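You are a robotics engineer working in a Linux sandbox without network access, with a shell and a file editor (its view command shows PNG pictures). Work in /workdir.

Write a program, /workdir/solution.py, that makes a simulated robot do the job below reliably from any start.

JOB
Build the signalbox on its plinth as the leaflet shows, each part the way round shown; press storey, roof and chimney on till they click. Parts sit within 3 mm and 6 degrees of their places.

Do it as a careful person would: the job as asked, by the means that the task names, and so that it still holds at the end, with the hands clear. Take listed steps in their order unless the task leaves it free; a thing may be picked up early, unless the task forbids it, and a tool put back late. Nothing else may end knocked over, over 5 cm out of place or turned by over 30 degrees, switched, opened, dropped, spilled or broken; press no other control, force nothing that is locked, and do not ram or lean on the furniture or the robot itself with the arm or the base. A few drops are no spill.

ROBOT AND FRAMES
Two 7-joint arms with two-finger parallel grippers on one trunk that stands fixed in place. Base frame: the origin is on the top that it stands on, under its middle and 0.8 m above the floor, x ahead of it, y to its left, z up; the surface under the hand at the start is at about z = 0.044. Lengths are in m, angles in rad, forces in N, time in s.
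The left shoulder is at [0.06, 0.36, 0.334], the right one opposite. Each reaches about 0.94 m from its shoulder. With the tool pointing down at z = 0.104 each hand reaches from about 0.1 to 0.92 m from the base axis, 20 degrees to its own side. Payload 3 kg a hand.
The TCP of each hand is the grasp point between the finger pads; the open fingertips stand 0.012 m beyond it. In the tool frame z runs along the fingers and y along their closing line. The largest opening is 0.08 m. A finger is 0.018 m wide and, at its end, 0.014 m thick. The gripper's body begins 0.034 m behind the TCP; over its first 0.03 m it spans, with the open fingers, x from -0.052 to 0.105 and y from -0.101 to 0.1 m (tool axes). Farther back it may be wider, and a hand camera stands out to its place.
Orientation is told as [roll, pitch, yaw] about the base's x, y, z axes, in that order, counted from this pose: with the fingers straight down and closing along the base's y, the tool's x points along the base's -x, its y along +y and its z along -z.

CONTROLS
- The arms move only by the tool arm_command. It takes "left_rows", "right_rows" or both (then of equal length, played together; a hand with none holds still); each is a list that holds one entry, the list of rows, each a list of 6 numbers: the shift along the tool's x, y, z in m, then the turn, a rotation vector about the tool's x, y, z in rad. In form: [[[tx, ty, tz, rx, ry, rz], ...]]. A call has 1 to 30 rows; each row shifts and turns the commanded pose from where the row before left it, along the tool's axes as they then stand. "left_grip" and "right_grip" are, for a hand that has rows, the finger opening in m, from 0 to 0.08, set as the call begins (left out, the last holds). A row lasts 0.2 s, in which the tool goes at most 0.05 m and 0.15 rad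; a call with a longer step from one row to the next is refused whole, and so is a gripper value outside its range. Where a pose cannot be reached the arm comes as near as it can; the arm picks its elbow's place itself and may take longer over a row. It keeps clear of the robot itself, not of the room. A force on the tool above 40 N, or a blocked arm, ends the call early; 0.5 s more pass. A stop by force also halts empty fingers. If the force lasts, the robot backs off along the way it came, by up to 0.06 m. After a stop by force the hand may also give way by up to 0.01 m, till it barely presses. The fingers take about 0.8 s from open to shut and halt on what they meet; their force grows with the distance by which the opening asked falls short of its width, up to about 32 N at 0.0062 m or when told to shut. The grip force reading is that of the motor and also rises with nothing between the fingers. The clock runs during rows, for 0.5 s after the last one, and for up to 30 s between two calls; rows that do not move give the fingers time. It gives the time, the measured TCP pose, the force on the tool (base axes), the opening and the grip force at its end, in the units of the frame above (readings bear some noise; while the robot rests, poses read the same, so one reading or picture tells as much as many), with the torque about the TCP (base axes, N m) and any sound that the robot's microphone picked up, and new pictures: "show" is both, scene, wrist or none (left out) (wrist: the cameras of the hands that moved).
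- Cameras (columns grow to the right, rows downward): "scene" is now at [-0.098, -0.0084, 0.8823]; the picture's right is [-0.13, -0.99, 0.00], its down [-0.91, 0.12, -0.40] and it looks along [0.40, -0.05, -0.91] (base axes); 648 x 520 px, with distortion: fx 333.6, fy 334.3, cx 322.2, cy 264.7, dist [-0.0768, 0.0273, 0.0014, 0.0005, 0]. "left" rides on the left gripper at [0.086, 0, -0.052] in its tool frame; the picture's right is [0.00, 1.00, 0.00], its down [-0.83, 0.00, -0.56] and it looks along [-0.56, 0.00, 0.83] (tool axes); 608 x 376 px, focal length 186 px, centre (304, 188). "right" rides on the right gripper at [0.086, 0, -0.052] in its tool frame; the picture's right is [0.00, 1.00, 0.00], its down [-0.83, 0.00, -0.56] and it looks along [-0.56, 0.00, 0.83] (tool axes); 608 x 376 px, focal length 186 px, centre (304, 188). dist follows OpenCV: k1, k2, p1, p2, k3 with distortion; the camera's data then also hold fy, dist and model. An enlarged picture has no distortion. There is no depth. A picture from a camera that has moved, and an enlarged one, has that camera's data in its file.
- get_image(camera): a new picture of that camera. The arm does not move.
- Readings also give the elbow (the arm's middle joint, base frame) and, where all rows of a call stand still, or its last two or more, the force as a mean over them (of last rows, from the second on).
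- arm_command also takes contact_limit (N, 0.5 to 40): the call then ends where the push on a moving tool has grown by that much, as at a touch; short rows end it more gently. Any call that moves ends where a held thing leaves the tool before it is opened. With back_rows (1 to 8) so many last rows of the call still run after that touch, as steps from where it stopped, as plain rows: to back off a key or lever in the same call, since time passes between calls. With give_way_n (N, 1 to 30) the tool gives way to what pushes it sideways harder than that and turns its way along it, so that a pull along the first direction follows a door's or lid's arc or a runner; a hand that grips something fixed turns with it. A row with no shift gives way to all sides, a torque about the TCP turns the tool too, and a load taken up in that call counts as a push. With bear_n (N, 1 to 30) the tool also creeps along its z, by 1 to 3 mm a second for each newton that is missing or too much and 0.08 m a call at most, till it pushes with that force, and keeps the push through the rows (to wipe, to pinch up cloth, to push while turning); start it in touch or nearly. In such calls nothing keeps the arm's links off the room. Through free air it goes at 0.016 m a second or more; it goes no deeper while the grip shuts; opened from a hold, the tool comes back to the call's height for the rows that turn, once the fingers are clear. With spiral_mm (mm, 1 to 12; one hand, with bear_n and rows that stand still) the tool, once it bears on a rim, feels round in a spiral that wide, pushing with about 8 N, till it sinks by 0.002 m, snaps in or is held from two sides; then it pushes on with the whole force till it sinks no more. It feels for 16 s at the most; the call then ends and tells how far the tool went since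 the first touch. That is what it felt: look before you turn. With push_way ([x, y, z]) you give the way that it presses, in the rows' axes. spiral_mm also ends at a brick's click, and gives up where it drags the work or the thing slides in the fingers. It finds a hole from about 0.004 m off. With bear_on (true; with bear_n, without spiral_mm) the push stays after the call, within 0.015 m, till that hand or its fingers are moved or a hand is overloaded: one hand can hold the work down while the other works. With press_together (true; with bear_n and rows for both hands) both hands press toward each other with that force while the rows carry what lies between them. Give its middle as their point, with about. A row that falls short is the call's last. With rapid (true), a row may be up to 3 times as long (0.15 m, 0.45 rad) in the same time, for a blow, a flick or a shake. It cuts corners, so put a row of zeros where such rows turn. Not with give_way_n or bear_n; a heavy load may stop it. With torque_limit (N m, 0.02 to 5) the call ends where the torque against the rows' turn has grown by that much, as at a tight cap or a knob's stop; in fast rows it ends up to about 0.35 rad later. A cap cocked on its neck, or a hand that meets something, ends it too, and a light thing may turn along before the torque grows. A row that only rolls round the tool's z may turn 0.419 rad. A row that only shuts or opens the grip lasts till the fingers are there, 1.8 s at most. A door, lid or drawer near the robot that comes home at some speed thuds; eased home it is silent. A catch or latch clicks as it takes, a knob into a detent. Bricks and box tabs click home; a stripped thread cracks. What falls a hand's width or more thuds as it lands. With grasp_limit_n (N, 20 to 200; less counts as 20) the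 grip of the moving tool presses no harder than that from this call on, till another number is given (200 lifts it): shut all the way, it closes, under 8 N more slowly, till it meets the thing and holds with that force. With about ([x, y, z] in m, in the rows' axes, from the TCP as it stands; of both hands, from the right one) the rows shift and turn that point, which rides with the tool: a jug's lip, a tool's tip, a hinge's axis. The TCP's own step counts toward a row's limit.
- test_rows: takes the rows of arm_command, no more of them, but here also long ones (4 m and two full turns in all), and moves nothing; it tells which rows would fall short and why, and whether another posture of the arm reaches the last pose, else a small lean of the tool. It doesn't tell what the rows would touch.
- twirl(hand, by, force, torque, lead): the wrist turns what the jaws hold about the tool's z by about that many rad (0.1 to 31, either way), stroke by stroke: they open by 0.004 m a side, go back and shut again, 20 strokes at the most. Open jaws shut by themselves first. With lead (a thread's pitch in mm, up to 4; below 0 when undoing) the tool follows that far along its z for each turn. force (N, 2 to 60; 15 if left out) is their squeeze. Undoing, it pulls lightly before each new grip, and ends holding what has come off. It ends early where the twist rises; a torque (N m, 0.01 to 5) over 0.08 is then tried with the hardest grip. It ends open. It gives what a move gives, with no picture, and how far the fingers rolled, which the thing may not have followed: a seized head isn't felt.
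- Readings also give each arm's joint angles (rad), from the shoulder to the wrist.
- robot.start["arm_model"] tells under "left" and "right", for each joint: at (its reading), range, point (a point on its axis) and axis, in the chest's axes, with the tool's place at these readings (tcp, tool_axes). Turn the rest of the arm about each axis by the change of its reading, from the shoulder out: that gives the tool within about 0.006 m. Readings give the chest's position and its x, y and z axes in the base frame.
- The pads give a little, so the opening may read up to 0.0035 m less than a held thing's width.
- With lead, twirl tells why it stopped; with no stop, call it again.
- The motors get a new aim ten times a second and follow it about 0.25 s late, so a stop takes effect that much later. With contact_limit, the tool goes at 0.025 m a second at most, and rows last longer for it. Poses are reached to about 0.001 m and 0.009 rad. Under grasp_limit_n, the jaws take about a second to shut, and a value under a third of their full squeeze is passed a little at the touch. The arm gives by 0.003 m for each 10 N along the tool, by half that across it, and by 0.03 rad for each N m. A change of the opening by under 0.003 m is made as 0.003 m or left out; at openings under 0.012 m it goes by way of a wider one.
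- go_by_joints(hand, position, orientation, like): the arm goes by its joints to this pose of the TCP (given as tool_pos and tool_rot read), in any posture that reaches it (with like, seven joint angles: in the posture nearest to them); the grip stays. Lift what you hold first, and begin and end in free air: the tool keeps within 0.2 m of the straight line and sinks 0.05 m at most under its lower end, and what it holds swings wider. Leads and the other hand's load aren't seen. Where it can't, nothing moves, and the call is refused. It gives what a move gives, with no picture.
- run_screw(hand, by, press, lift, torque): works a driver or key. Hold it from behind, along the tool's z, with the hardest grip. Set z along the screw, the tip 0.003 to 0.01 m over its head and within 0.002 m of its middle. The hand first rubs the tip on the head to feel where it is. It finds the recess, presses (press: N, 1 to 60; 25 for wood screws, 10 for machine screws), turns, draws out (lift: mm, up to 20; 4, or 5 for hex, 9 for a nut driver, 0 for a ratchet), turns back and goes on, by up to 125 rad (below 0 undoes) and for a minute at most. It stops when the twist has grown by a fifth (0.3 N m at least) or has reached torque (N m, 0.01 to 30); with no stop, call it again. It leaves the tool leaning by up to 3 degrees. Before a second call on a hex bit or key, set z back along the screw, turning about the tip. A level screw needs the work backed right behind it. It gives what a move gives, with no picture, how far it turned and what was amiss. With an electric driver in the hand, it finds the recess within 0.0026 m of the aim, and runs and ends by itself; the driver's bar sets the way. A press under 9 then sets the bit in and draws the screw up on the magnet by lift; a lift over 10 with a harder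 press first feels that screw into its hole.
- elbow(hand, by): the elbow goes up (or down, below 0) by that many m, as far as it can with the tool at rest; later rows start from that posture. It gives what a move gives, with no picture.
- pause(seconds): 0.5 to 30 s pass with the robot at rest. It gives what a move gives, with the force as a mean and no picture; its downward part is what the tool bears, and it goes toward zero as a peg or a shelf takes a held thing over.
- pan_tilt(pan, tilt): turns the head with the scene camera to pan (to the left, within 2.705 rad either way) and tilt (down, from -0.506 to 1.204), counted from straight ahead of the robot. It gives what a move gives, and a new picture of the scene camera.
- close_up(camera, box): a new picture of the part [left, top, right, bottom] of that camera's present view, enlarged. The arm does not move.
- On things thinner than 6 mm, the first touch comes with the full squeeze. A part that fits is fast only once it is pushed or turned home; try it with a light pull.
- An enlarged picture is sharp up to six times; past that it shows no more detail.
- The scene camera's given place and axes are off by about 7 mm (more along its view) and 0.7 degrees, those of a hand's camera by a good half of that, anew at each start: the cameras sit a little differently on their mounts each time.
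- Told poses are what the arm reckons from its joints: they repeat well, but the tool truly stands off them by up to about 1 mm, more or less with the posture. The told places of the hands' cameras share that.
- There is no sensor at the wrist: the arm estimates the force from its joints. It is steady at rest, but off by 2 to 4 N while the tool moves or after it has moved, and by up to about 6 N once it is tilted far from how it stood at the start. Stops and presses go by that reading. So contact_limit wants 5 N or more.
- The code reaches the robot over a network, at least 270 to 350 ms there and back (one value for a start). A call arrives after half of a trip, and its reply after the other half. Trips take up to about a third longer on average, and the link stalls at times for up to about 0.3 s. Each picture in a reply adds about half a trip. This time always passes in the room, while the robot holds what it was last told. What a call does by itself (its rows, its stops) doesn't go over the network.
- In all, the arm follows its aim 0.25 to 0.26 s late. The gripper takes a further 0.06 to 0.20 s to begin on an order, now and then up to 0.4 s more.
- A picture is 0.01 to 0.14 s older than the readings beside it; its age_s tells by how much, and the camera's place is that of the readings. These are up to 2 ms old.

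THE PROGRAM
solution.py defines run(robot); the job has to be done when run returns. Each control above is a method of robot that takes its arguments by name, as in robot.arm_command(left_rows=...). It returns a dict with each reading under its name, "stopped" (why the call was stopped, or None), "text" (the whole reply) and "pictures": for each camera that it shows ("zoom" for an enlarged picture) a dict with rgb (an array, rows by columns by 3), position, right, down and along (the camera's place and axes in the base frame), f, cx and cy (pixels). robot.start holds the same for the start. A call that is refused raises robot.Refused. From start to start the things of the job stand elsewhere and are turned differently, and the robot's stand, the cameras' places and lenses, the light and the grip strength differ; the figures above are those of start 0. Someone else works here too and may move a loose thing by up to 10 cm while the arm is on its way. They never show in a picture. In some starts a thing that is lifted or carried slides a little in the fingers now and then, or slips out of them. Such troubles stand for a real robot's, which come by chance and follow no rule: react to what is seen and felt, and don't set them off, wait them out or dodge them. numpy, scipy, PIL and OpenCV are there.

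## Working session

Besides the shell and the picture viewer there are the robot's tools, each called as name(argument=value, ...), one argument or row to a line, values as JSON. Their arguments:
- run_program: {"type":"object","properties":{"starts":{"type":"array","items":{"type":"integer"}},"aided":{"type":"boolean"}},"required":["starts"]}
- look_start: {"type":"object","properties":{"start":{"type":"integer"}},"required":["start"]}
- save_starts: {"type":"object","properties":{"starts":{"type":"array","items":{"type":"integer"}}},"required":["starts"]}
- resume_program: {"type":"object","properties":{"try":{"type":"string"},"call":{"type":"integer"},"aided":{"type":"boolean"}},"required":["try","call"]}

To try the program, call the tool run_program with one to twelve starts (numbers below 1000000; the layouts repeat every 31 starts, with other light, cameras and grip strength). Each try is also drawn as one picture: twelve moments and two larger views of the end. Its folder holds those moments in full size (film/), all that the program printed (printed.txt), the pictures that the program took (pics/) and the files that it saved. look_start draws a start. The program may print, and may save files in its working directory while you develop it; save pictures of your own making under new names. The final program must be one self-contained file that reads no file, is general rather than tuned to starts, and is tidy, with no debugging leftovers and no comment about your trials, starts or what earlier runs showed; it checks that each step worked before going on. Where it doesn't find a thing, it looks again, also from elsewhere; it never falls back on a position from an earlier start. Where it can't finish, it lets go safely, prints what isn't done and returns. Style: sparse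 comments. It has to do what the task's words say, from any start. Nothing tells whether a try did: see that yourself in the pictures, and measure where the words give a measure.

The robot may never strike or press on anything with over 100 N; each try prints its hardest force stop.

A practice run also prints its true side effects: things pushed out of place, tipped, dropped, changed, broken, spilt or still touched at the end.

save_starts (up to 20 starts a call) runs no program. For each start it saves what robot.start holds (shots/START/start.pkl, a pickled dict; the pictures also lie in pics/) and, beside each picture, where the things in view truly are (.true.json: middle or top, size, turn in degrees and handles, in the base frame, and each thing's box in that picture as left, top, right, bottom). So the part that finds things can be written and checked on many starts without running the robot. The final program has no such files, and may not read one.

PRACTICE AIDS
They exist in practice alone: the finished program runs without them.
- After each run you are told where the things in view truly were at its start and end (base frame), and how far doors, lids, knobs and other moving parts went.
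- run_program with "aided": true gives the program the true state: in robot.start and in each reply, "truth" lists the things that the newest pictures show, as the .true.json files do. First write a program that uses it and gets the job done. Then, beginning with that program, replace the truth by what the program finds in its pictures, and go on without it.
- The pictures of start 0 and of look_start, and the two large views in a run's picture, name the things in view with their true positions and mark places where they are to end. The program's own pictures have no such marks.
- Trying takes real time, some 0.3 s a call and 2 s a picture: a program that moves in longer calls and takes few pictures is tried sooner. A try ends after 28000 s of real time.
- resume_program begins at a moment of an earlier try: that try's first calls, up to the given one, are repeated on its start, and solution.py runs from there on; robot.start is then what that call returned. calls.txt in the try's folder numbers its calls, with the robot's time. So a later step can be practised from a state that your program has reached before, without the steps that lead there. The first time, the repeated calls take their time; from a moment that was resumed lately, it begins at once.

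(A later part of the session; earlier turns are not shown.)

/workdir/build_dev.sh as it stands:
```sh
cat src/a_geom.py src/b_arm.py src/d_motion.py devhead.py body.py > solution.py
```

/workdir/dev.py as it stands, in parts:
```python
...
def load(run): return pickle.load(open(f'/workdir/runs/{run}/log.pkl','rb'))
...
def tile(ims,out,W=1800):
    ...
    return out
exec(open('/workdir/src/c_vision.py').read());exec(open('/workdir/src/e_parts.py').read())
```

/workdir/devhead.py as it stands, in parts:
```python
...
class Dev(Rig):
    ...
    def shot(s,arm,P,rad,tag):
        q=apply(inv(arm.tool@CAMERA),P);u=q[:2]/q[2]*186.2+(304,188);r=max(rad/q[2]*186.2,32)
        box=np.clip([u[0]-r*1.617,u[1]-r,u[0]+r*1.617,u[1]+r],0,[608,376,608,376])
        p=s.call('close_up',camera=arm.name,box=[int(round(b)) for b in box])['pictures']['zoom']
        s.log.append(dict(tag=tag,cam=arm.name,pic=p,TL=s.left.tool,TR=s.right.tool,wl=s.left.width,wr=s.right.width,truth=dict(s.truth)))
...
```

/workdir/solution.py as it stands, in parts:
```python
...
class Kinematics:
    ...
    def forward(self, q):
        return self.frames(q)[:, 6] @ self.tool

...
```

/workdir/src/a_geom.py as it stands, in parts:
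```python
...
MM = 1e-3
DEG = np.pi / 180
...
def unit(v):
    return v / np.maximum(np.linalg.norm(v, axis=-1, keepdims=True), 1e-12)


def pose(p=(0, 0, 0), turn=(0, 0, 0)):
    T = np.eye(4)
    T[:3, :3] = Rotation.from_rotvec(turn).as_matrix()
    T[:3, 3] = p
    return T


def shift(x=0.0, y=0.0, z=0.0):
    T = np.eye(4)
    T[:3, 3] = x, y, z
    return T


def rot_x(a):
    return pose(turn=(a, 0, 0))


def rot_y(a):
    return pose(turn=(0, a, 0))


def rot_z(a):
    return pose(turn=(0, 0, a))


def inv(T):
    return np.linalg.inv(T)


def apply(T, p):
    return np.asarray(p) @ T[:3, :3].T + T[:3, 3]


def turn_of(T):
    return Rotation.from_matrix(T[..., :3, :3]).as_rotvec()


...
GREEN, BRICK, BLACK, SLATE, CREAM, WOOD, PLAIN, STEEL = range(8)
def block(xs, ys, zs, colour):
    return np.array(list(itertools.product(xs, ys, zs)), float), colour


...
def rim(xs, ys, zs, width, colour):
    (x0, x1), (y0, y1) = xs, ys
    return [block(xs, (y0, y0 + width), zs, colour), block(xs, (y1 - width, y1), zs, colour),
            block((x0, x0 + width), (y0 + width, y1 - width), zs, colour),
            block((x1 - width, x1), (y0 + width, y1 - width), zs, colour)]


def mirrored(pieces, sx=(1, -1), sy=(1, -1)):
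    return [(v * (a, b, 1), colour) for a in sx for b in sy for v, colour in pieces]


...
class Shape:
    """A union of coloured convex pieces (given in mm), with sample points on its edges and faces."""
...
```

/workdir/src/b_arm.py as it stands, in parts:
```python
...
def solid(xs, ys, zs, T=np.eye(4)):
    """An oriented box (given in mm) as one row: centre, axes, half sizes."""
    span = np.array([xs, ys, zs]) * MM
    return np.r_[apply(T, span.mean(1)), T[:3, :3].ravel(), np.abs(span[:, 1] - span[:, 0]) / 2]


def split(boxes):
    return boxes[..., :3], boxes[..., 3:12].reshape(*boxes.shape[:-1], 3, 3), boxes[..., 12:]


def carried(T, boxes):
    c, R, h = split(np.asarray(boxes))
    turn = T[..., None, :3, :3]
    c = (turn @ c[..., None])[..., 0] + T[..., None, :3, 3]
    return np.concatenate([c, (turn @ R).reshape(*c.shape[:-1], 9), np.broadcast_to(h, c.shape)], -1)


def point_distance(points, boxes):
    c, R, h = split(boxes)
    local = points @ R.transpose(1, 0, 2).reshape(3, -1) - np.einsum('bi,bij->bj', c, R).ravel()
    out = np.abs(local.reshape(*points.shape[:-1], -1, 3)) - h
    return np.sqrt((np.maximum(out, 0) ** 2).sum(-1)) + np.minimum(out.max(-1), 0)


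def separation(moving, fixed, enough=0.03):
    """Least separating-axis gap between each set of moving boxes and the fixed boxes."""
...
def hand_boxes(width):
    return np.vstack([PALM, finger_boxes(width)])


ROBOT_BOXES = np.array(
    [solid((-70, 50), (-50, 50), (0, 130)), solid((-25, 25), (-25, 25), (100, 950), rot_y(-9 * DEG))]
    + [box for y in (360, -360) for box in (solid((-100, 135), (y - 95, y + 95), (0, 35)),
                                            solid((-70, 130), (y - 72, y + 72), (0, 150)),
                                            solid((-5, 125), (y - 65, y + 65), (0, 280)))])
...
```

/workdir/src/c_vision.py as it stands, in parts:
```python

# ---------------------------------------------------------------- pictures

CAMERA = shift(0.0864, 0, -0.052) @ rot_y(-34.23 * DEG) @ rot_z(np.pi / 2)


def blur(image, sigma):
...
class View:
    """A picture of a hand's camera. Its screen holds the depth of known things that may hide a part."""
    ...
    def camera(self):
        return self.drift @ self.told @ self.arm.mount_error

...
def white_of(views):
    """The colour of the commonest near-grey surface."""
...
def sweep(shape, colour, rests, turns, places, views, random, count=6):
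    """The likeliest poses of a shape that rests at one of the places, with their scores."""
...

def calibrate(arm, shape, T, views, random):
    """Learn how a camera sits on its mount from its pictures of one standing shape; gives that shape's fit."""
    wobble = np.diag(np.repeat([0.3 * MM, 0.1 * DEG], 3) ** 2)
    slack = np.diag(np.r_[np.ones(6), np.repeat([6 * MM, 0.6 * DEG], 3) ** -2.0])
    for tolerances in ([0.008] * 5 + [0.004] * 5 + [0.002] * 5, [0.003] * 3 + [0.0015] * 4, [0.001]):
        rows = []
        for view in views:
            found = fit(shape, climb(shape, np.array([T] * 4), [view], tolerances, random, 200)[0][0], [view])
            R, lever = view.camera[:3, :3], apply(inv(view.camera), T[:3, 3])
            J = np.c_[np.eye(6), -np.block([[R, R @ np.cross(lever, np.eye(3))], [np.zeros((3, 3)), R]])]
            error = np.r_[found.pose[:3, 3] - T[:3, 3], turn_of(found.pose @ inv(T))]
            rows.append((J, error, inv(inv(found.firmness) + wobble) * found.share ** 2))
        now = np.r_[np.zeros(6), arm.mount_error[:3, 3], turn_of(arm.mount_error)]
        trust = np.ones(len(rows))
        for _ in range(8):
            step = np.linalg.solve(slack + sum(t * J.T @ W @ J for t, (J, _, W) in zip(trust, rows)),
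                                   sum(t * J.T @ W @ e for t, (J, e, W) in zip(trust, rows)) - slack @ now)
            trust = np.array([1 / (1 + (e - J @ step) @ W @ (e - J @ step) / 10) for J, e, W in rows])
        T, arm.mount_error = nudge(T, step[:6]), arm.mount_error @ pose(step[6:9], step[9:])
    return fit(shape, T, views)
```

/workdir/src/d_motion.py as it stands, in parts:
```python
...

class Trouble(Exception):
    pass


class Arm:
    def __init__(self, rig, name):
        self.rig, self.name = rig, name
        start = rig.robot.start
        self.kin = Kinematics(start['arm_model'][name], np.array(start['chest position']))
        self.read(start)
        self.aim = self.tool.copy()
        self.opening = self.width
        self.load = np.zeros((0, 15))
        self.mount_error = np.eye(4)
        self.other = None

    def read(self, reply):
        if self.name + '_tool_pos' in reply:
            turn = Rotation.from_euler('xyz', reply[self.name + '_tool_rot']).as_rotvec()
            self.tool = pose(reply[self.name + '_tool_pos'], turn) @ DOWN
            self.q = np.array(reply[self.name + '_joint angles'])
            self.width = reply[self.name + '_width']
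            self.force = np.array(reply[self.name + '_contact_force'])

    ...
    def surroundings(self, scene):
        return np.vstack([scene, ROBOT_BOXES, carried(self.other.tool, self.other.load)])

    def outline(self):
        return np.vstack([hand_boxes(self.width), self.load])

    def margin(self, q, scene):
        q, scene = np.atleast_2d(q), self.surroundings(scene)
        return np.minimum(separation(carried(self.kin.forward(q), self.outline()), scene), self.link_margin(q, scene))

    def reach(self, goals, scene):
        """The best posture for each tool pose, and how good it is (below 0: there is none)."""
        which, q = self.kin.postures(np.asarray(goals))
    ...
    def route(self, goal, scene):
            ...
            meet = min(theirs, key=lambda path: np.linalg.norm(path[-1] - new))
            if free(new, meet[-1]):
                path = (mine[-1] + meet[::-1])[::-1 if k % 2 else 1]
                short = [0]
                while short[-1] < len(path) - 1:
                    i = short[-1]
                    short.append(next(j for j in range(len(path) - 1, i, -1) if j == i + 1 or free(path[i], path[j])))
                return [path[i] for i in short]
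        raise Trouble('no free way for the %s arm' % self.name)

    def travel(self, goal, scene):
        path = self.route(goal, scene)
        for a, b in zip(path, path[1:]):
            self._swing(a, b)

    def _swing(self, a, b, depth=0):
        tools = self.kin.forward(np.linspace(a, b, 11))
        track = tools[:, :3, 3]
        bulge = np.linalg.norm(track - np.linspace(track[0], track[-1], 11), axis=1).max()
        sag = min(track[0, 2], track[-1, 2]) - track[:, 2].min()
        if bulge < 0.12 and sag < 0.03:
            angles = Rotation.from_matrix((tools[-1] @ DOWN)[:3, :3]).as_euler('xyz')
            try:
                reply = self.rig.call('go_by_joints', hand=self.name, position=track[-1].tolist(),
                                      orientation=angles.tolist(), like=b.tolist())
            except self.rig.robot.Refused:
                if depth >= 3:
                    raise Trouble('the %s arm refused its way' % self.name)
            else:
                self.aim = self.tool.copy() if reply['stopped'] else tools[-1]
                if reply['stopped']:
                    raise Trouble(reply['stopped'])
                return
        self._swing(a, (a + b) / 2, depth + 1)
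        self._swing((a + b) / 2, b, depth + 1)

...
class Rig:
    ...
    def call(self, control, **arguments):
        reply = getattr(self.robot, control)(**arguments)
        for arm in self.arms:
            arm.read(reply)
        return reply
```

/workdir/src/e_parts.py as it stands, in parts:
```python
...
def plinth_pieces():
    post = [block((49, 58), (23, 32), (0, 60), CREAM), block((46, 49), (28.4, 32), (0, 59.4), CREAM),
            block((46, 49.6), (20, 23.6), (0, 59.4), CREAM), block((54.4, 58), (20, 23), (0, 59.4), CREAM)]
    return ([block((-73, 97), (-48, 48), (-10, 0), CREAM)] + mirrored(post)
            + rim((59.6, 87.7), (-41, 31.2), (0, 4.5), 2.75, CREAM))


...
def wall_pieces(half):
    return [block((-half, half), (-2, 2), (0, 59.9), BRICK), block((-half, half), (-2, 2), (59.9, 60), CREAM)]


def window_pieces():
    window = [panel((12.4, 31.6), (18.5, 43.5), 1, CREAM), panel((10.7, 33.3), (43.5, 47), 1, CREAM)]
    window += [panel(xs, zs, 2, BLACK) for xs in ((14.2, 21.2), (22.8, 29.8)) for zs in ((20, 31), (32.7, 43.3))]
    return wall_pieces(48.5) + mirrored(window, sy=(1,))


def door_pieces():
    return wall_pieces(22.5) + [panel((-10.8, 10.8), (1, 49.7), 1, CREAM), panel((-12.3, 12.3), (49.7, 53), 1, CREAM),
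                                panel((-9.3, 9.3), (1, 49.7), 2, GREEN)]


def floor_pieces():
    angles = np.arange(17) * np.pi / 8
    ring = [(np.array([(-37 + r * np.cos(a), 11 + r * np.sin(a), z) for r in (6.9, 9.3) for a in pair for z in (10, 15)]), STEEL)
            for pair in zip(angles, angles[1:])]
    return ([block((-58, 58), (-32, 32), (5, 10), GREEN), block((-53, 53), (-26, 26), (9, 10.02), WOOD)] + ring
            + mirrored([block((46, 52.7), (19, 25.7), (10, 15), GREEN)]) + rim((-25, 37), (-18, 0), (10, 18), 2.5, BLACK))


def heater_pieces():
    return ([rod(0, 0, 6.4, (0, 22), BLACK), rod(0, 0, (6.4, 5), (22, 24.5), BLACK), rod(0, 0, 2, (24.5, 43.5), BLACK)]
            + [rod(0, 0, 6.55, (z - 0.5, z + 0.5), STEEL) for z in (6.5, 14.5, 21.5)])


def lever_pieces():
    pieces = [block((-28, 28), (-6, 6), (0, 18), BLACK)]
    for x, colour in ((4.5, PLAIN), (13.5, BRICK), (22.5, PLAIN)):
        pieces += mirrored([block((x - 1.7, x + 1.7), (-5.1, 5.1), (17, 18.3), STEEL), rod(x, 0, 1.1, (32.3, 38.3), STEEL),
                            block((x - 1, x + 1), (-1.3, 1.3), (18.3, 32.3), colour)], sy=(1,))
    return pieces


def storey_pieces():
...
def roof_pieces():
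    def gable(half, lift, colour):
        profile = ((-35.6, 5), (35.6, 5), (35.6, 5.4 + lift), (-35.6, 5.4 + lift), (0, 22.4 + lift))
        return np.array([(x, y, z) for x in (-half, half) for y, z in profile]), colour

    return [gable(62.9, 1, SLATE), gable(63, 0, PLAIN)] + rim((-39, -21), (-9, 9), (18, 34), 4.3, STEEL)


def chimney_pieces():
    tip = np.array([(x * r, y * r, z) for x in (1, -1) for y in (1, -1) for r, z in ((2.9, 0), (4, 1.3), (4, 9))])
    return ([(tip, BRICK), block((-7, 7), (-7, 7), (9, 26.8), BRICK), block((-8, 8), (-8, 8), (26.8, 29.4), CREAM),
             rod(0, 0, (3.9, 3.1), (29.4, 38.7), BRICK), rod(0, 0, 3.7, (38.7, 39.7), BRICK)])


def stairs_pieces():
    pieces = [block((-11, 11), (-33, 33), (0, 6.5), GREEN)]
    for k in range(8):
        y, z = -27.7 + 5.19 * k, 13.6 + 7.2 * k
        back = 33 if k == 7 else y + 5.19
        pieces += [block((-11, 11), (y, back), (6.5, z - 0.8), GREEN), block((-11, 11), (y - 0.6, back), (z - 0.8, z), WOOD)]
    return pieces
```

View /workdir/v/a.png

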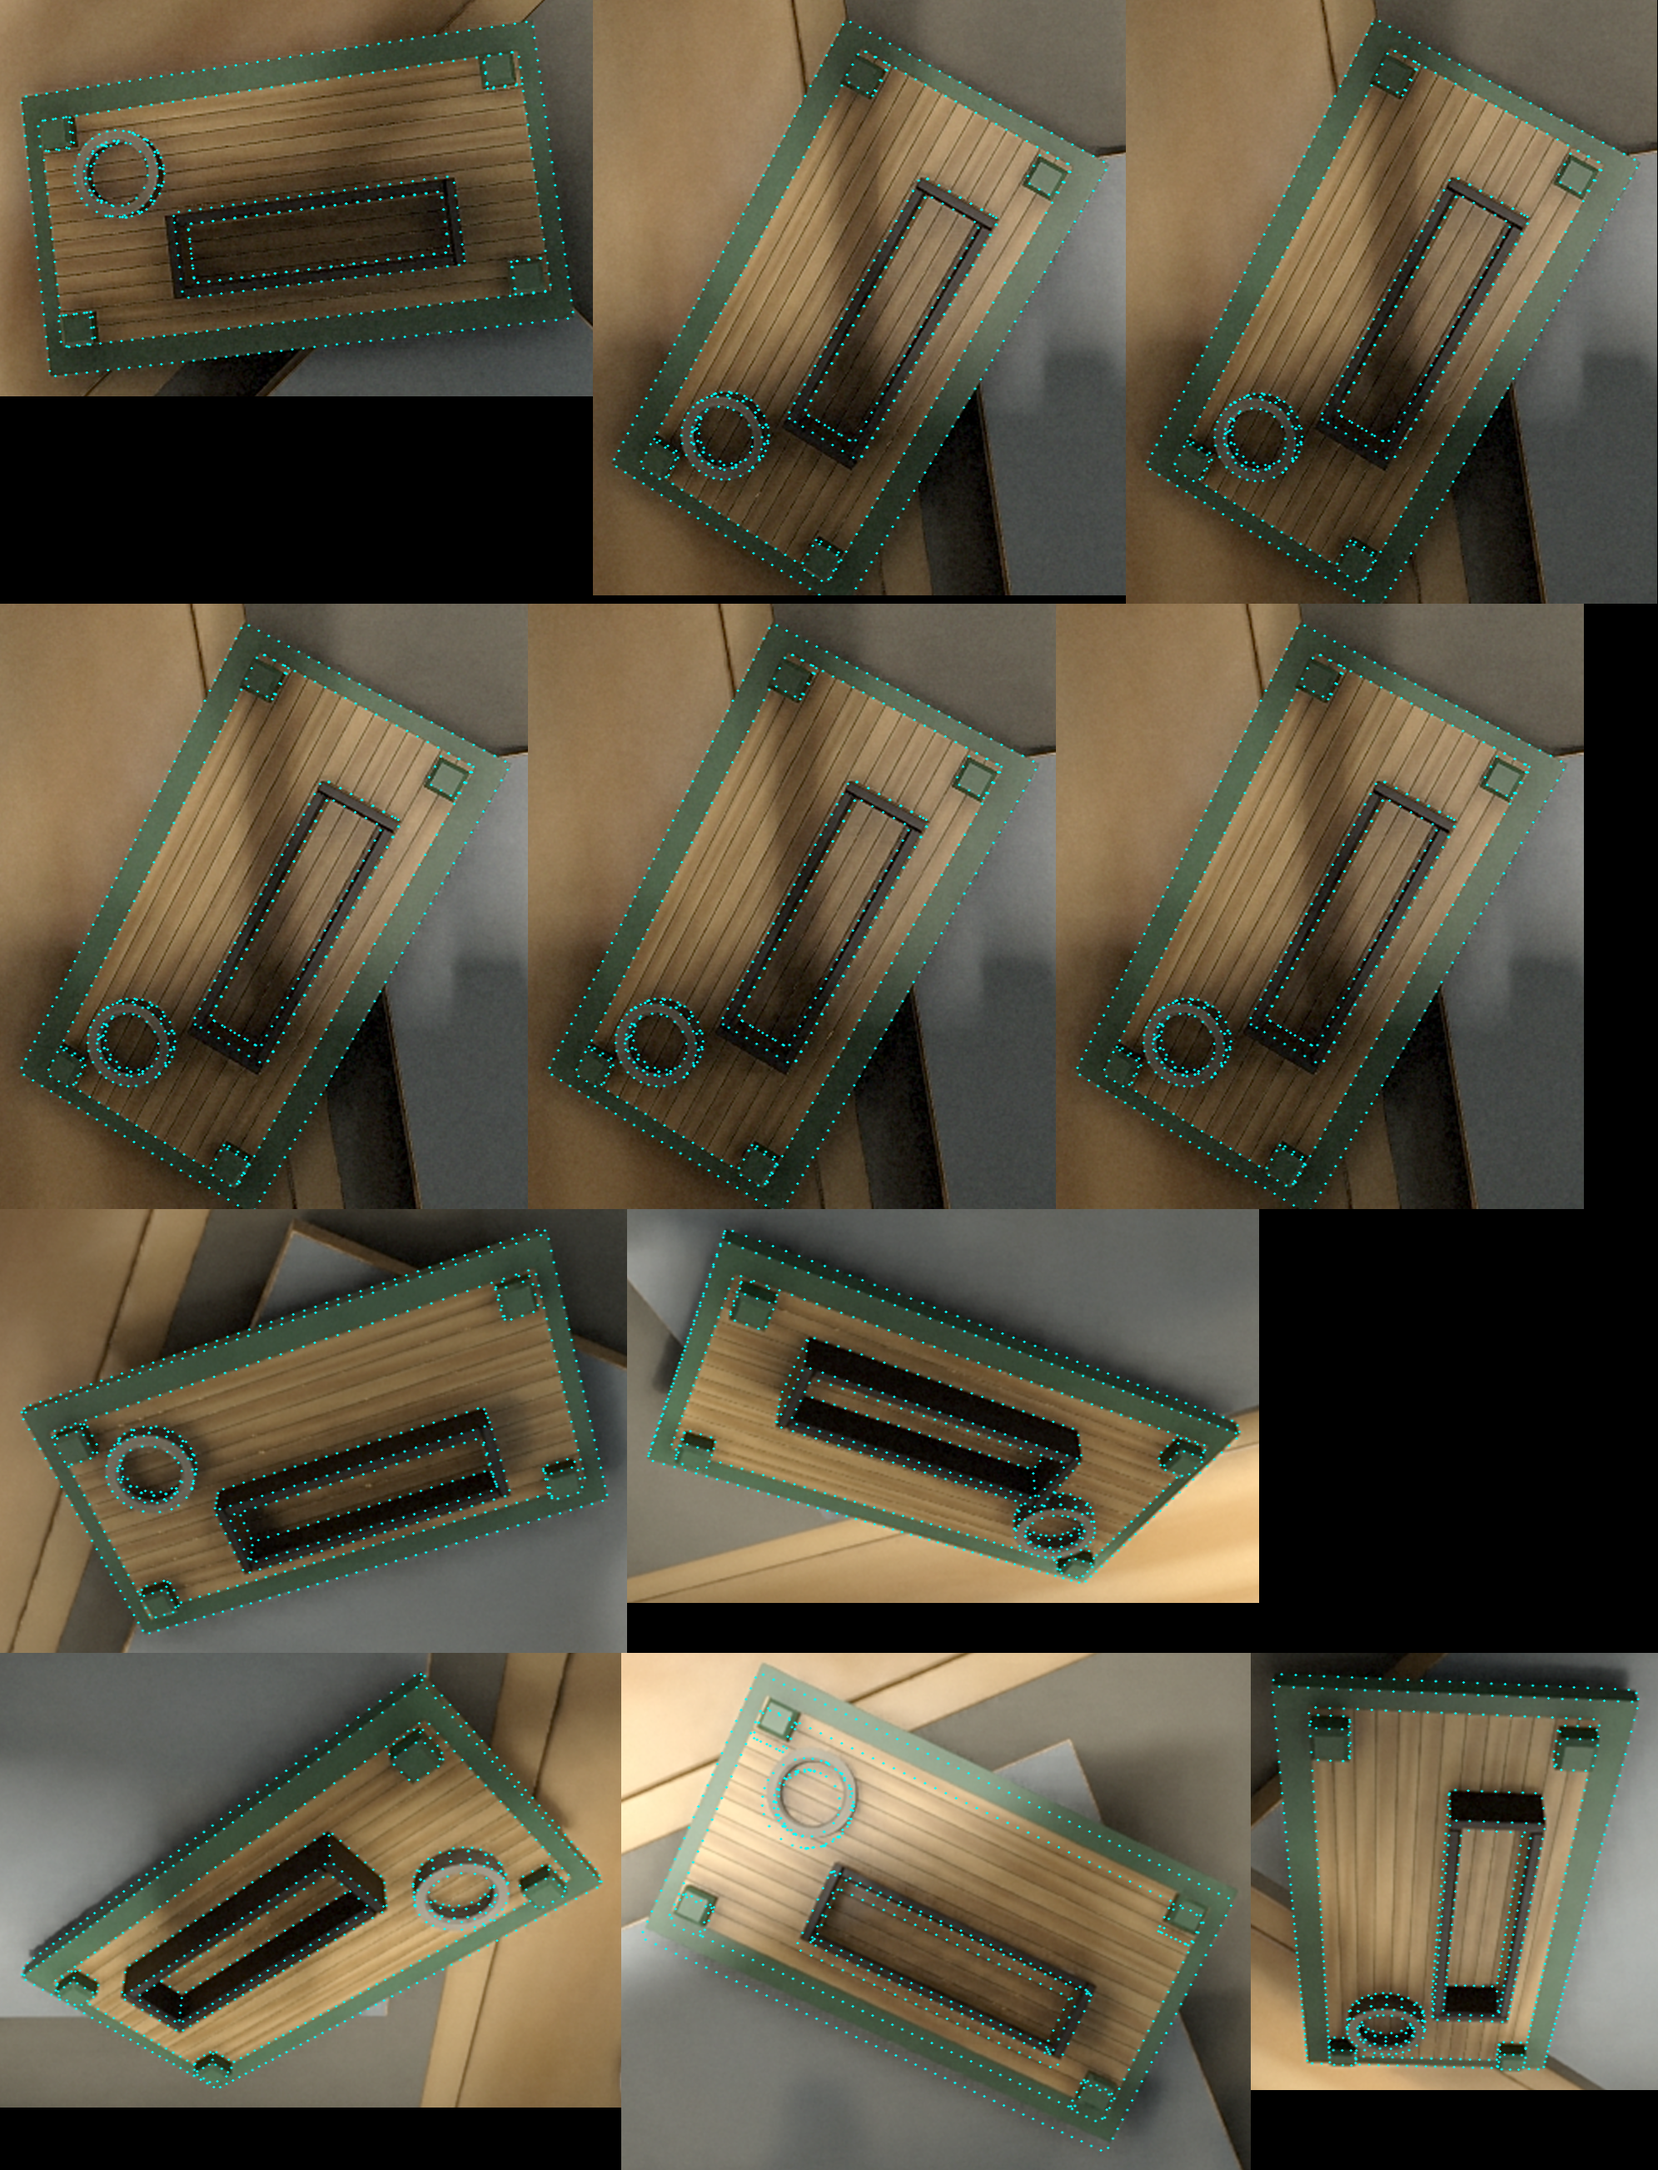

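```bash
cd /workdir; python3 - <<'E'
s=open('src/e_parts.py').read()
a=s.index('def floor_pieces');b=s.index('def heater_pieces')
s=s[:a]+'''def floor_pieces():
    angles = np.arange(17) * np.pi / 8
    ring = [(np.array([(-36 + r * np.cos(a), 11 + r * np.sin(a), z) for r in (7.3, 9.7) for a in pair for z in (9, 14)]), STEEL)
            for pair in zip(angles, angles[1:])]
    return ([block((-58, 58), (-32, 32), (5.1, 9), GREEN), block((-54.1, 54.1), (-26, 26), (8, 9.02), WOOD)] + ring
            + mirrored([block((45.7, 52.6), (18.65, 25.5), (9, 13), GREEN)]) + rim((-25, 37), (-18, 0), (9, 17.9), 2.5, BLACK))


'''+s[b:]
s+='''

class Part:
    """A part of the kit. Each face pair is: closing axis, its span, the spans of the other two axes, and a merit."""

    def __init__(self, name, pieces, colour, turns, body, faces=(), seat=(0, 0, 0), yaw=0, depth=0, base='plinth', presses=()):
        self.name, self.colour, self.turns, self.faces, self.base = name, colour, turns, faces, base
        self.shape = Shape(pieces, 1.5 if np.ptp(np.vstack([v for v, _ in pieces]), axis=0).max() < 70 else 2.5)
        self.body = np.array([solid(*spans) for spans in body])
        self.seat, self.depth = shift(*np.multiply(seat, MM)) @ rot_z(yaw * DEG), depth * MM
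        self.presses = np.multiply(presses, MM)
        self.pose, self.fitted = None, False

    def boxes(self):
        return carried(self.pose, self.body)

    def middle(self):
        return apply(self.pose, self.shape.centre)

    def outline(self, T=None):
        return apply(self.pose if T is None else T, self.shape.corners)


def plinth_part():
    posts = [((46 * x, 58 * x), (20 * y, 32 * y), (0, 60)) for x in (1, -1) for y in (1, -1)]
    return Part('plinth', plinth_pieces(), CREAM, 1, posts + [((-73, 97), (-48, 48), (-10, 0)), ((59.6, 87.7), (-41, 31.2), (0, 4.5))])


def wall_part(name, pieces, half, seat, yaw):
    spans = ((-half, half), (-2, 2), (0, 60))
    return Part(name, pieces, BRICK, 2, [spans], [(1, spans, 1), (0, spans, 0.6), (2, spans, 0.3)], seat, yaw, 60, presses=[(0, 0, 60)])


def kit_parts():
    slab, slot = ((-58, 58), (-32, 32), (5, 9)), ((-25, 37), (-18, 0), (9, 18))
    drum, frame = ((-6.4, 6.4), (-6.4, 6.4), (0, 22)), ((-28, 28), (-6, 6), (0, 18))
    storey, socket = ((-56, 56), (-29, 29), (0, 56)), ((-39, -21), (-9, 9), (20, 34))
    eaves, stack = ((-63, 63), (-35.6, 35.6), (5, 7)), ((-7.5, 7.5), (-7.5, 7.5), (9, 29.4))
    steps = [((-11, 11), (y, 33), (0, z)) for y, z in ((-33, 6.5), (-28.3, 20.8), (-17.9, 35.2), (-7.5, 49.6), (2.8, 64))]
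    slopes = [((-63, 63), (-y, y), (5, z)) for y, z in ((27, 14.7), (18, 19.1), (9, 23.4))]
    return [
        wall_part('long blind wall', wall_pieces(48.5), 48.5, (0, 26, 0), 0),
        wall_part('short blind wall', wall_pieces(22.5), 22.5, (52, 0, 0), 90),
        wall_part('window wall', window_pieces(), 48.5, (0, -26, 0), 0),
        wall_part('door wall', door_pieces(), 22.5, (-52, 0, 0), 90),
        Part('floor', floor_pieces(), GREEN, 1, [slab, slot, ((-45.6, 45.6), (-23, 23), (0, 5)), ((-46, -26), (1, 21), (9, 14))],
             [(1, slot, 1), (1, slab, 1)], (0, 0, 55), depth=5, presses=[(6, -9, 18)]),
        Part('heater', heater_pieces(), BLACK, 16, [drum, ((-2, 2), (-2, 2), (22, 43.5))], [(1, drum, 1)],
             (-36, 11, 64), depth=5, base='floor', presses=[(0, 0, 43.5)]),
        Part('lever frame', lever_pieces(), BLACK, 2, [frame, ((-24, 24), (-1.3, 1.3), (18, 38.3))], [(1, frame, 1), (0, frame, 0.5)],
             (6, -9, 64), depth=9, base='floor', presses=[(0, 0, 38.3)]),
        Part('storey', storey_pieces(), GREEN, 1, [storey], [(1, storey, 1)], (0, 0, 64), depth=4, base='floor'),
        Part('roof', roof_pieces(), SLATE, 1, [eaves, socket, ((-63, 63), (-35.6, 35.6), (5, 10.4)), ((-52, 52), (-25, 25), (0, 5))] + slopes,
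             [(1, socket, 1), (1, eaves, 0.7)], (0, 0, 115), depth=5, base='storey', presses=[(0, 0, 23.4)]),
        Part('chimney', chimney_pieces(), BRICK, 4, [stack, ((-4, 4), (-4, 4), (0, 39.7))], [(1, stack, 1)],
             (-30, 0, 140), depth=9, base='roof', presses=[(0, 0, 39.7)]),
        Part('stairs', stairs_pieces(), GREEN, 1, steps, [(0, ((-11, 11), (-33, 33), (0, 64)), 1)], (73.65, -4.9, 0), depth=4.5),
    ]
'''
open('src/e_parts.py','w').write(s)
s=open('src/d_motion.py').read()
s=s.replace("""        self.mount_error = np.eye(4)
""","""        self.mount_error, self.white = np.eye(4), np.ones(3, np.float32)
""")
s=s.replace("""    def outline(self):
        return np.vstack([hand_boxes(self.width), self.load])
""","""    def outline(self):
        return np.vstack([hand_boxes(self.width), self.load])

    def bulk(self):
        \"\"\"Boxes for the hand and the links as they stand.\"\"\"
        balls, size = self.kin.balls(self.q)[0, :self.kin.arm_balls], self.kin.ball_size[:self.kin.arm_balls]
        links = np.c_[balls, np.tile(np.eye(3).ravel(), (len(balls), 1)), np.outer(size, [0.8] * 3)]
        return np.vstack([carried(self.tool, hand_boxes(self.width)), links])
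""")
open('src/d_motion.py','w').write(s)
E
cat > src/f_bench.py <<'E'


# ---------------------------------------------------------------- the bench, and looking at it

PARKED = np.array([0, -1.05, 0, 2.05, 0, 2.1, 0])
UNEXPLORED = np.array([solid((-100, 1200), (-900, 900), (-100, 120)), solid((360, 1200), (-900, 900), (0, 290)),
                       solid((550, 700), (-900, 900), (0, 1200), rot_z(53.3 * DEG))])
GROUND = np.array([solid((-900, 900), (-700, 900), (-100, -24)), solid((-251, 549), (-222, 98), (-100, -10))])
FURNISHING = np.array([
    solid((122, 550), (0, 30), (0, 306), shift(0, -0.090, -0.005) @ rot_x(-30 * DEG)),
    solid((122, 550), (-60, 110), (-10, 40)), solid((122, 550), (-25, 110), (40, 100)), solid((122, 550), (10, 110), (100, 255)),
    solid((60, 900), (110, 600), (-24, 150)), solid((380, 650), (130, 330), (-24, 300)),
    solid((-400, 100), (110, 250), (-24, 20)), solid((-900, 900), (280, 400), (-24, 1200), rot_z(53.3 * DEG)),
    solid((-79, 103), (-54, 54), (-10, -4)), solid((440, 460), (-182, -162), (-10, 0))])
UPRIGHT = [np.eye(4)]
TOPPLED = [rot_x(np.pi / 2), rot_x(-np.pi / 2), rot_y(np.pi / 2), rot_y(-np.pi / 2), rot_x(np.pi)]


def lattice(xs, ys, step):
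    x, y = np.meshgrid(np.arange(*xs, step), np.arange(*ys, step))
    return np.c_[x.ravel(), y.ravel(), np.zeros(x.size)]


def in_sight(eyes, points, boxes):
    """For each eye, the share of the points that no box hides."""
    c, R, h = split(boxes)
    start = np.einsum('ebi,bij->ebj', eyes[:, None] - c, R)[:, None].astype(np.float32)
    rate = np.einsum('pbi,bij->pbj', points[:, None] - c, R).astype(np.float32) - start + np.float32(1e-9)
    middle, spread = -start / rate, h.astype(np.float32) / np.abs(rate)
    enter, leave = (middle - spread).max(-1), (middle + spread).min(-1)
    return 1 - ((enter < leave) & (leave > 0) & (enter < 0.99)).any(2).mean(1)


class Bench(Rig):
    def __init__(self, robot):
        super().__init__(robot)
        self.plinth, self.parts = plinth_part(), kit_parts()
        self.named = {part.name: part for part in self.parts + [self.plinth]}
        self.racks = np.zeros((0, 15))

    def room(self):
        if self.plinth.pose is None:
            return UNEXPLORED
        return np.vstack([carried(self.plinth.pose, np.vstack([GROUND, FURNISHING])), self.racks])

    def scene(self, *left_out):
        things = [part for part in self.named.values() if part.pose is not None and part not in left_out]
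        return np.vstack([self.room()] + [part.boxes() for part in things])

    def go(self, arm, q):
        arm.travel(q, self.scene())

    def park(self, arm):
        if np.abs(arm.q - PARKED).max() > 0.3:
            self.go(arm, PARKED)

    def snap(self, arm, points, margin=0.01):
        """An enlarged picture of the points from where the arm stands."""
        local = apply(inv(arm.tool @ CAMERA @ arm.mount_error), points)
        depth = np.maximum(local[:, 2:], 0.03)
        uv, border = local[:, :2] / depth * FOCAL + FRAME / 2, margin / depth * FOCAL
        low, high = np.clip((uv - border).min(0), 0, FRAME), np.clip((uv + border).max(0), 0, FRAME)
        half = FRAME / 2 * np.clip(((high - low) / FRAME).max(), 1 / 6, 1)
        middle = np.clip((low + high) / 2, half, FRAME - half)
        box = np.round(np.r_[middle - half, middle + half]).astype(int).tolist()
        picture = self.call('close_up', camera=arm.name, box=box)['pictures']['zoom']
        return View(picture, arm, np.vstack([arm.bulk(), arm.other.bulk(), ROBOT_BOXES]))

    def viewpoints(self, arm, points, distance, slants, blockers):
        """Postures that give the arm's camera a sight of the points, with the way it looks and a merit for each."""
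        aims = [rot_z(azimuth) @ rot_y(np.pi - slant * DEG) for slant in slants for azimuth in np.arange(12) * np.pi / 6]
        aims = shift(*(points.min(0) + points.max(0)) / 2) @ np.array(aims) @ shift(z=-distance)
        blockers = np.vstack([blockers, arm.other.bulk(), ROBOT_BOXES])
        share = in_sight(aims[:, :3, 3], points[::1 + len(points) // 40], blockers)
        good = share >= 0.6 * share.max()
        holds = np.array([rot_z(roll * DEG) @ rot_x(-0.25) @ inv(CAMERA) for roll in (-90, -30, -150, 90)])
        goals = (aims[good, None] @ holds).reshape(-1, 4, 4)
        ways, share = np.repeat(aims[good, :3, 2], len(holds), axis=0), np.repeat(share[good], len(holds))
        scene = self.scene()
        free = separation(carried(goals, arm.outline()), arm.surroundings(scene)) > 0.025
        q, merit = arm.reach(goals[free], scene)
        merit = np.minimum(merit, 0.7) * share[free] ** 2
        return q[merit > 0.05], ways[free][merit > 0.05], merit[merit > 0.05]

    def look(self, arm, points, distance, slants=(25, 40), count=2, blockers=None, unlike=(), margin=0.01):
        """Pictures of the points from ways that differ among themselves and from those of the given views."""
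        q, ways, merit = self.viewpoints(arm, points, distance, slants, self.room() if blockers is None else blockers)
        used, views = [unit(points.mean(0) - view.camera[:3, 3]) for view in unlike], []
        for _ in range(count + 4):
            if len(views) == count or not (merit > 0).any():
                break
            apart = np.linalg.norm(np.cross(ways[:, None], used), axis=2).min(1) if used else 1
            k = np.argmax(merit * (0.05 + apart) / (1 + 0.05 * np.abs(q - arm.q).sum(1)))
            merit[k] = 0
            try:
                self.go(arm, q[k])
            except NoWay:
                continue
            used.append(ways[k])
            views.append(self.snap(arm, points, margin))
        return views

    def places(self, xs, ys, step=0.007):
        """Points on the board and the table where a loose part can rest."""
        points = lattice(xs, ys, step)
        ground = carried(self.plinth.pose, GROUND)
        tops = ground[:, 2] + ground[:, 14]
        points[:, 2] = np.where(point_distance(points + (0, 0, tops.mean()), ground[1:])[:, 0] < 0, tops[1], tops[0])
        taken = np.vstack([carried(self.plinth.pose, FURNISHING), ROBOT_BOXES])
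        return points[point_distance(points + (0, 0, 0.015), taken).min(1) > 0.004]

    def find_plinth(self):
        self.park(self.right)
        area, views = lattice((0.25, 0.56), (-0.1, 0.26), 0.007) + (0, 0, 0.014), []
        for _ in range(3):
            views += self.look(self.left, area, 0.45, (15, 30), 3, np.zeros((0, 15)), views)
            self.left.white = white_of(views)
            for guess in sweep(self.plinth.shape, CREAM, UPRIGHT, 1, area, views, self.random, 3)[0]:
                if self.sight_in(self.left, guess):
                    return
        raise Trouble('the plinth is not to be seen')

    def sight_in(self, arm, guess):
        """Calibrate the arm's camera on the plinth."""
        shape, views = self.plinth.shape, []
        for _ in range(2):
            views += self.look(arm, self.plinth.outline(guess), 0.25 if self.plinth.pose is not None else 0.36,
                               (20, 35, 50), 4, np.zeros((0, 15)) if self.plinth.pose is None else None, views)
            arm.mount_error = np.eye(4)
            found = calibrate(arm, shape, guess, views, self.random)
            self.note('calibrate', arm.name, found.share, found.pose)
            if found.share > 0.6:
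                self.plinth.pose = shift(*found.pose[:3, 3]) @ rot_z(turn_of(found.pose)[2])
                return True
        return False

    def note(self, *words):
        pass
E
python3 - <<'E'
s=open('/workdir/src/c_vision.py').read()
s=s.replace("rot_z(np.pi / 2)\n","rot_z(np.pi / 2)\nFOCAL, FRAME = 186.2, np.array([608, 376])\n",1)
open('/workdir/src/c_vision.py','w').write(s)
s=open('/workdir/src/d_motion.py').read()
s=s.replace("""class Trouble(Exception):
    pass
""","""class Trouble(Exception):
    pass


class NoWay(Trouble):
    pass
""").replace("raise Trouble('no free way","raise NoWay('no free way").replace("raise Trouble('the %s arm refused","raise NoWay('the %s arm refused")
open('/workdir/src/d_motion.py','w').write(s)
E
python3 -c "
exec(open('/workdir/dev.py').read())
for roll in (-90,90):
  for sl in (0,34,60):
    T=rot_y(np.pi-sl*DEG)@rot_z(roll*DEG)@rot_x(-0.25)@inv(CAMERA);print(roll,sl,T[:3,2],apply(inv(T@CAMERA),rot_y(np.pi-sl*DEG)[:3,2]))
"
```

```text
-90 0 [ 0.34 -0.   -0.94] [ 0.    -0.247  0.969]
-90 34 [ 0.808 -0.    -0.589] [-0.    -0.247  0.969]
-90 60 [ 0.985 -0.    -0.175] [ 0.    -0.247  0.969]
90 0 [-0.34  0.   -0.94] [ 0.    -0.247  0.969]
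90 34 [ 0.244  0.    -0.97 ] [ 0.    -0.247  0.969]
90 60 [ 0.644  0.    -0.765] [-0.    -0.247  0.969]
```

```bash
cd /workdir; sed -i 's/for roll in (-90, -30, -150, 90)/for roll in (90, 30, 150, -90)/' src/f_bench.py
cat > devtail.py <<'E'


import pickle, time
NAMES = {'plinth': 'stone plinth', 'floor': 'plank floor', 'heater': 'black model heater', 'storey': 'glazed storey', 'roof': 'slate roof', 'chimney': 'brick chimney', 'stairs': 'green staircase'}
def desc(T): return '%s %s' % (np.round(T[:3, 3] * 1e3, 1), np.round(Rotation.from_matrix(T[:3, :3]).as_euler('xyz', True), 1))
class Dev(BASE):
    def __init__(s, robot):
        s.log = []; s.truth = {}; s.tag = ''; s.t = 0; s.n = 0
        super().__init__(robot); s.take(robot.start)
    def take(s, r):
        for t in r.get('truth') or []:
            if 'size' in t: s.truth[t['name']] = t
    def call(s, c, **a):
        try: r = super().call(c, **a)
        except s.robot.Refused as e:
            s.note('REFUSED', c, str(e)[:150]); raise
        s.take(r); s.t = r.get('time_s', s.t); s.n += 1
        if r['stopped']: s.note('stop', c, r['stopped'][:110])
        if c == 'close_up': s.pic = r['pictures']['zoom']
        return r
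    def snap(s, arm, points, *a, **k):
        v = super().snap(arm, points, *a, **k); v.id = len(s.log)
        s.log.append(dict(tag=s.tag, cam=arm.name, pic=s.pic, hands=v.hands, mount=arm.mount_error.copy(), white=arm.white, TL=s.left.tool, TR=s.right.tool, wl=s.left.width, wr=s.right.width,
                          truth=dict(s.truth), t=s.t, poses={n: (p.pose, p.fitted) for n, p in s.named.items()}))
        return v
    def note(s, *w):
        print('[%d %.0fs p%d]' % (s.n, s.t, len(s.log)), *[desc(x) if getattr(x, 'shape', 0) == (4, 4) else np.round(x, 3) if isinstance(x, (float, np.floating, np.ndarray)) else x for x in w])
    def save(s): pickle.dump(s.log, open('log.pkl', 'wb'))
E
cat > body.py <<'E'
def run(robot):
    d = Dev(robot); L, R = d.left, d.right
    try:
        d.tag = 'plinth'; d.find_plinth()
        K = d.plinth.pose
        d.tag = 'survey'
        everywhere = d.places((0.08, 0.56), (-0.52, 0.46), 0.03)
        def patch(arm, x, y):
            pts = everywhere[np.linalg.norm(everywhere[:, :2] - (x, y), axis=1) < 0.19]
            return d.look(arm, pts + (0, 0, 0.02), 0.42, (5, 20, 32), 2)
        patch(L, 0.42, 0.25); patch(L, 0.23, 0.25); patch(L, 0.24, -0.02)
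        d.park(L)
        d.tag = 'white'; v = patch(R, 0.24, -0.1); R.white = white_of(v)
        d.tag = 'plinth'; d.sight_in(R, K)
        d.tag = 'survey'; patch(R, 0.22, -0.33)
        for p in d.parts:
            t = d.truth.get(NAMES.get(p.name, p.name))
            if t: p.pose = shift(*t['centre']) @ rot_z(t['yaw'] * DEG) @ shift(*-p.shape.centre)
        for A in (R, L):
            d.park(A.other)
            for p in d.parts:
                if p.pose is not None and (p.middle()[1] < 0.05) == (A is R) and 'blind' not in p.name:
                    d.tag = p.name
                    v = d.look(A, p.outline(), 0.25, (20, 35, 50), 2, d.scene(p), margin=0.025)
                    if len(v) < 2: d.note('few views', p.name, A.name, len(v))
        d.note('end')
    finally:
        d.save()
E
cat > build_dev.sh <<'E'
cd /workdir; (cat src/[a-f]_*.py; echo; if [ -f src/g_build.py ]; then sed '/^def run(robot)/,$d' src/g_build.py; echo "BASE = Builder"; else echo "BASE = Bench"; fi; cat devtail.py body.py) > solution.py; python3 -c "import ast;ast.parse(open('solution.py').read())"
E
sh build_dev.sh; python3 - <<'E'
import time
t=time.time();exec(open('/workdir/solution.py').read());print(time.time()-t)
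import types,pickle
st=pickle.load(open('/workdir/shots/0/start.pkl','rb'))
t=time.time();d=Bench(types.SimpleNamespace(start=st));print(time.time()-t)
d.right.q=PARKED;d.right.tool=d.right.kin.forward(PARKED)[0];print(d.right.tool)
area=lattice((0.25, 0.56), (-0.1, 0.26), 0.007) + (0, 0, 0.014)
t=time.time();q,w,m=d.viewpoints(d.left,area,0.45,(15,30),np.zeros((0,15)));print(len(q),m.max(),time.time()-t)
d.plinth.pose=shift(.429,.08,.024)@rot_z(-np.pi/2)
t=time.time();q,w,m=d.viewpoints(d.left,d.plinth.outline(),0.25,(20,35,50),d.room());print(len(q),m.max(),time.time()-t)
E
```

```text
0.30288076400756836
2.9442989826202393
[[-9.99133150e-01  1.21515938e-04  4.16285119e-02  2.02045333e-01]
 [ 1.22814212e-04  9.99999992e-01  2.86297556e-05 -3.60144368e-01]
 [-4.16285080e-02  3.37175108e-05 -9.99133157e-01  6.36739625e-01]
 [ 0.00000000e+00  0.00000000e+00  0.00000000e+00  1.00000000e+00]]
66 0.7 0.05711770057678223
63 0.31111111111111117 0.11480140686035156
```

```bash
cd /workdir; sed -i 's|        good = share >= 0.6 \* share.max()|        share /= max(share.max(), 0.01)\n        good = share >= 0.6|' src/f_bench.py; sh build_dev.sh
```

```text
(no output)
```

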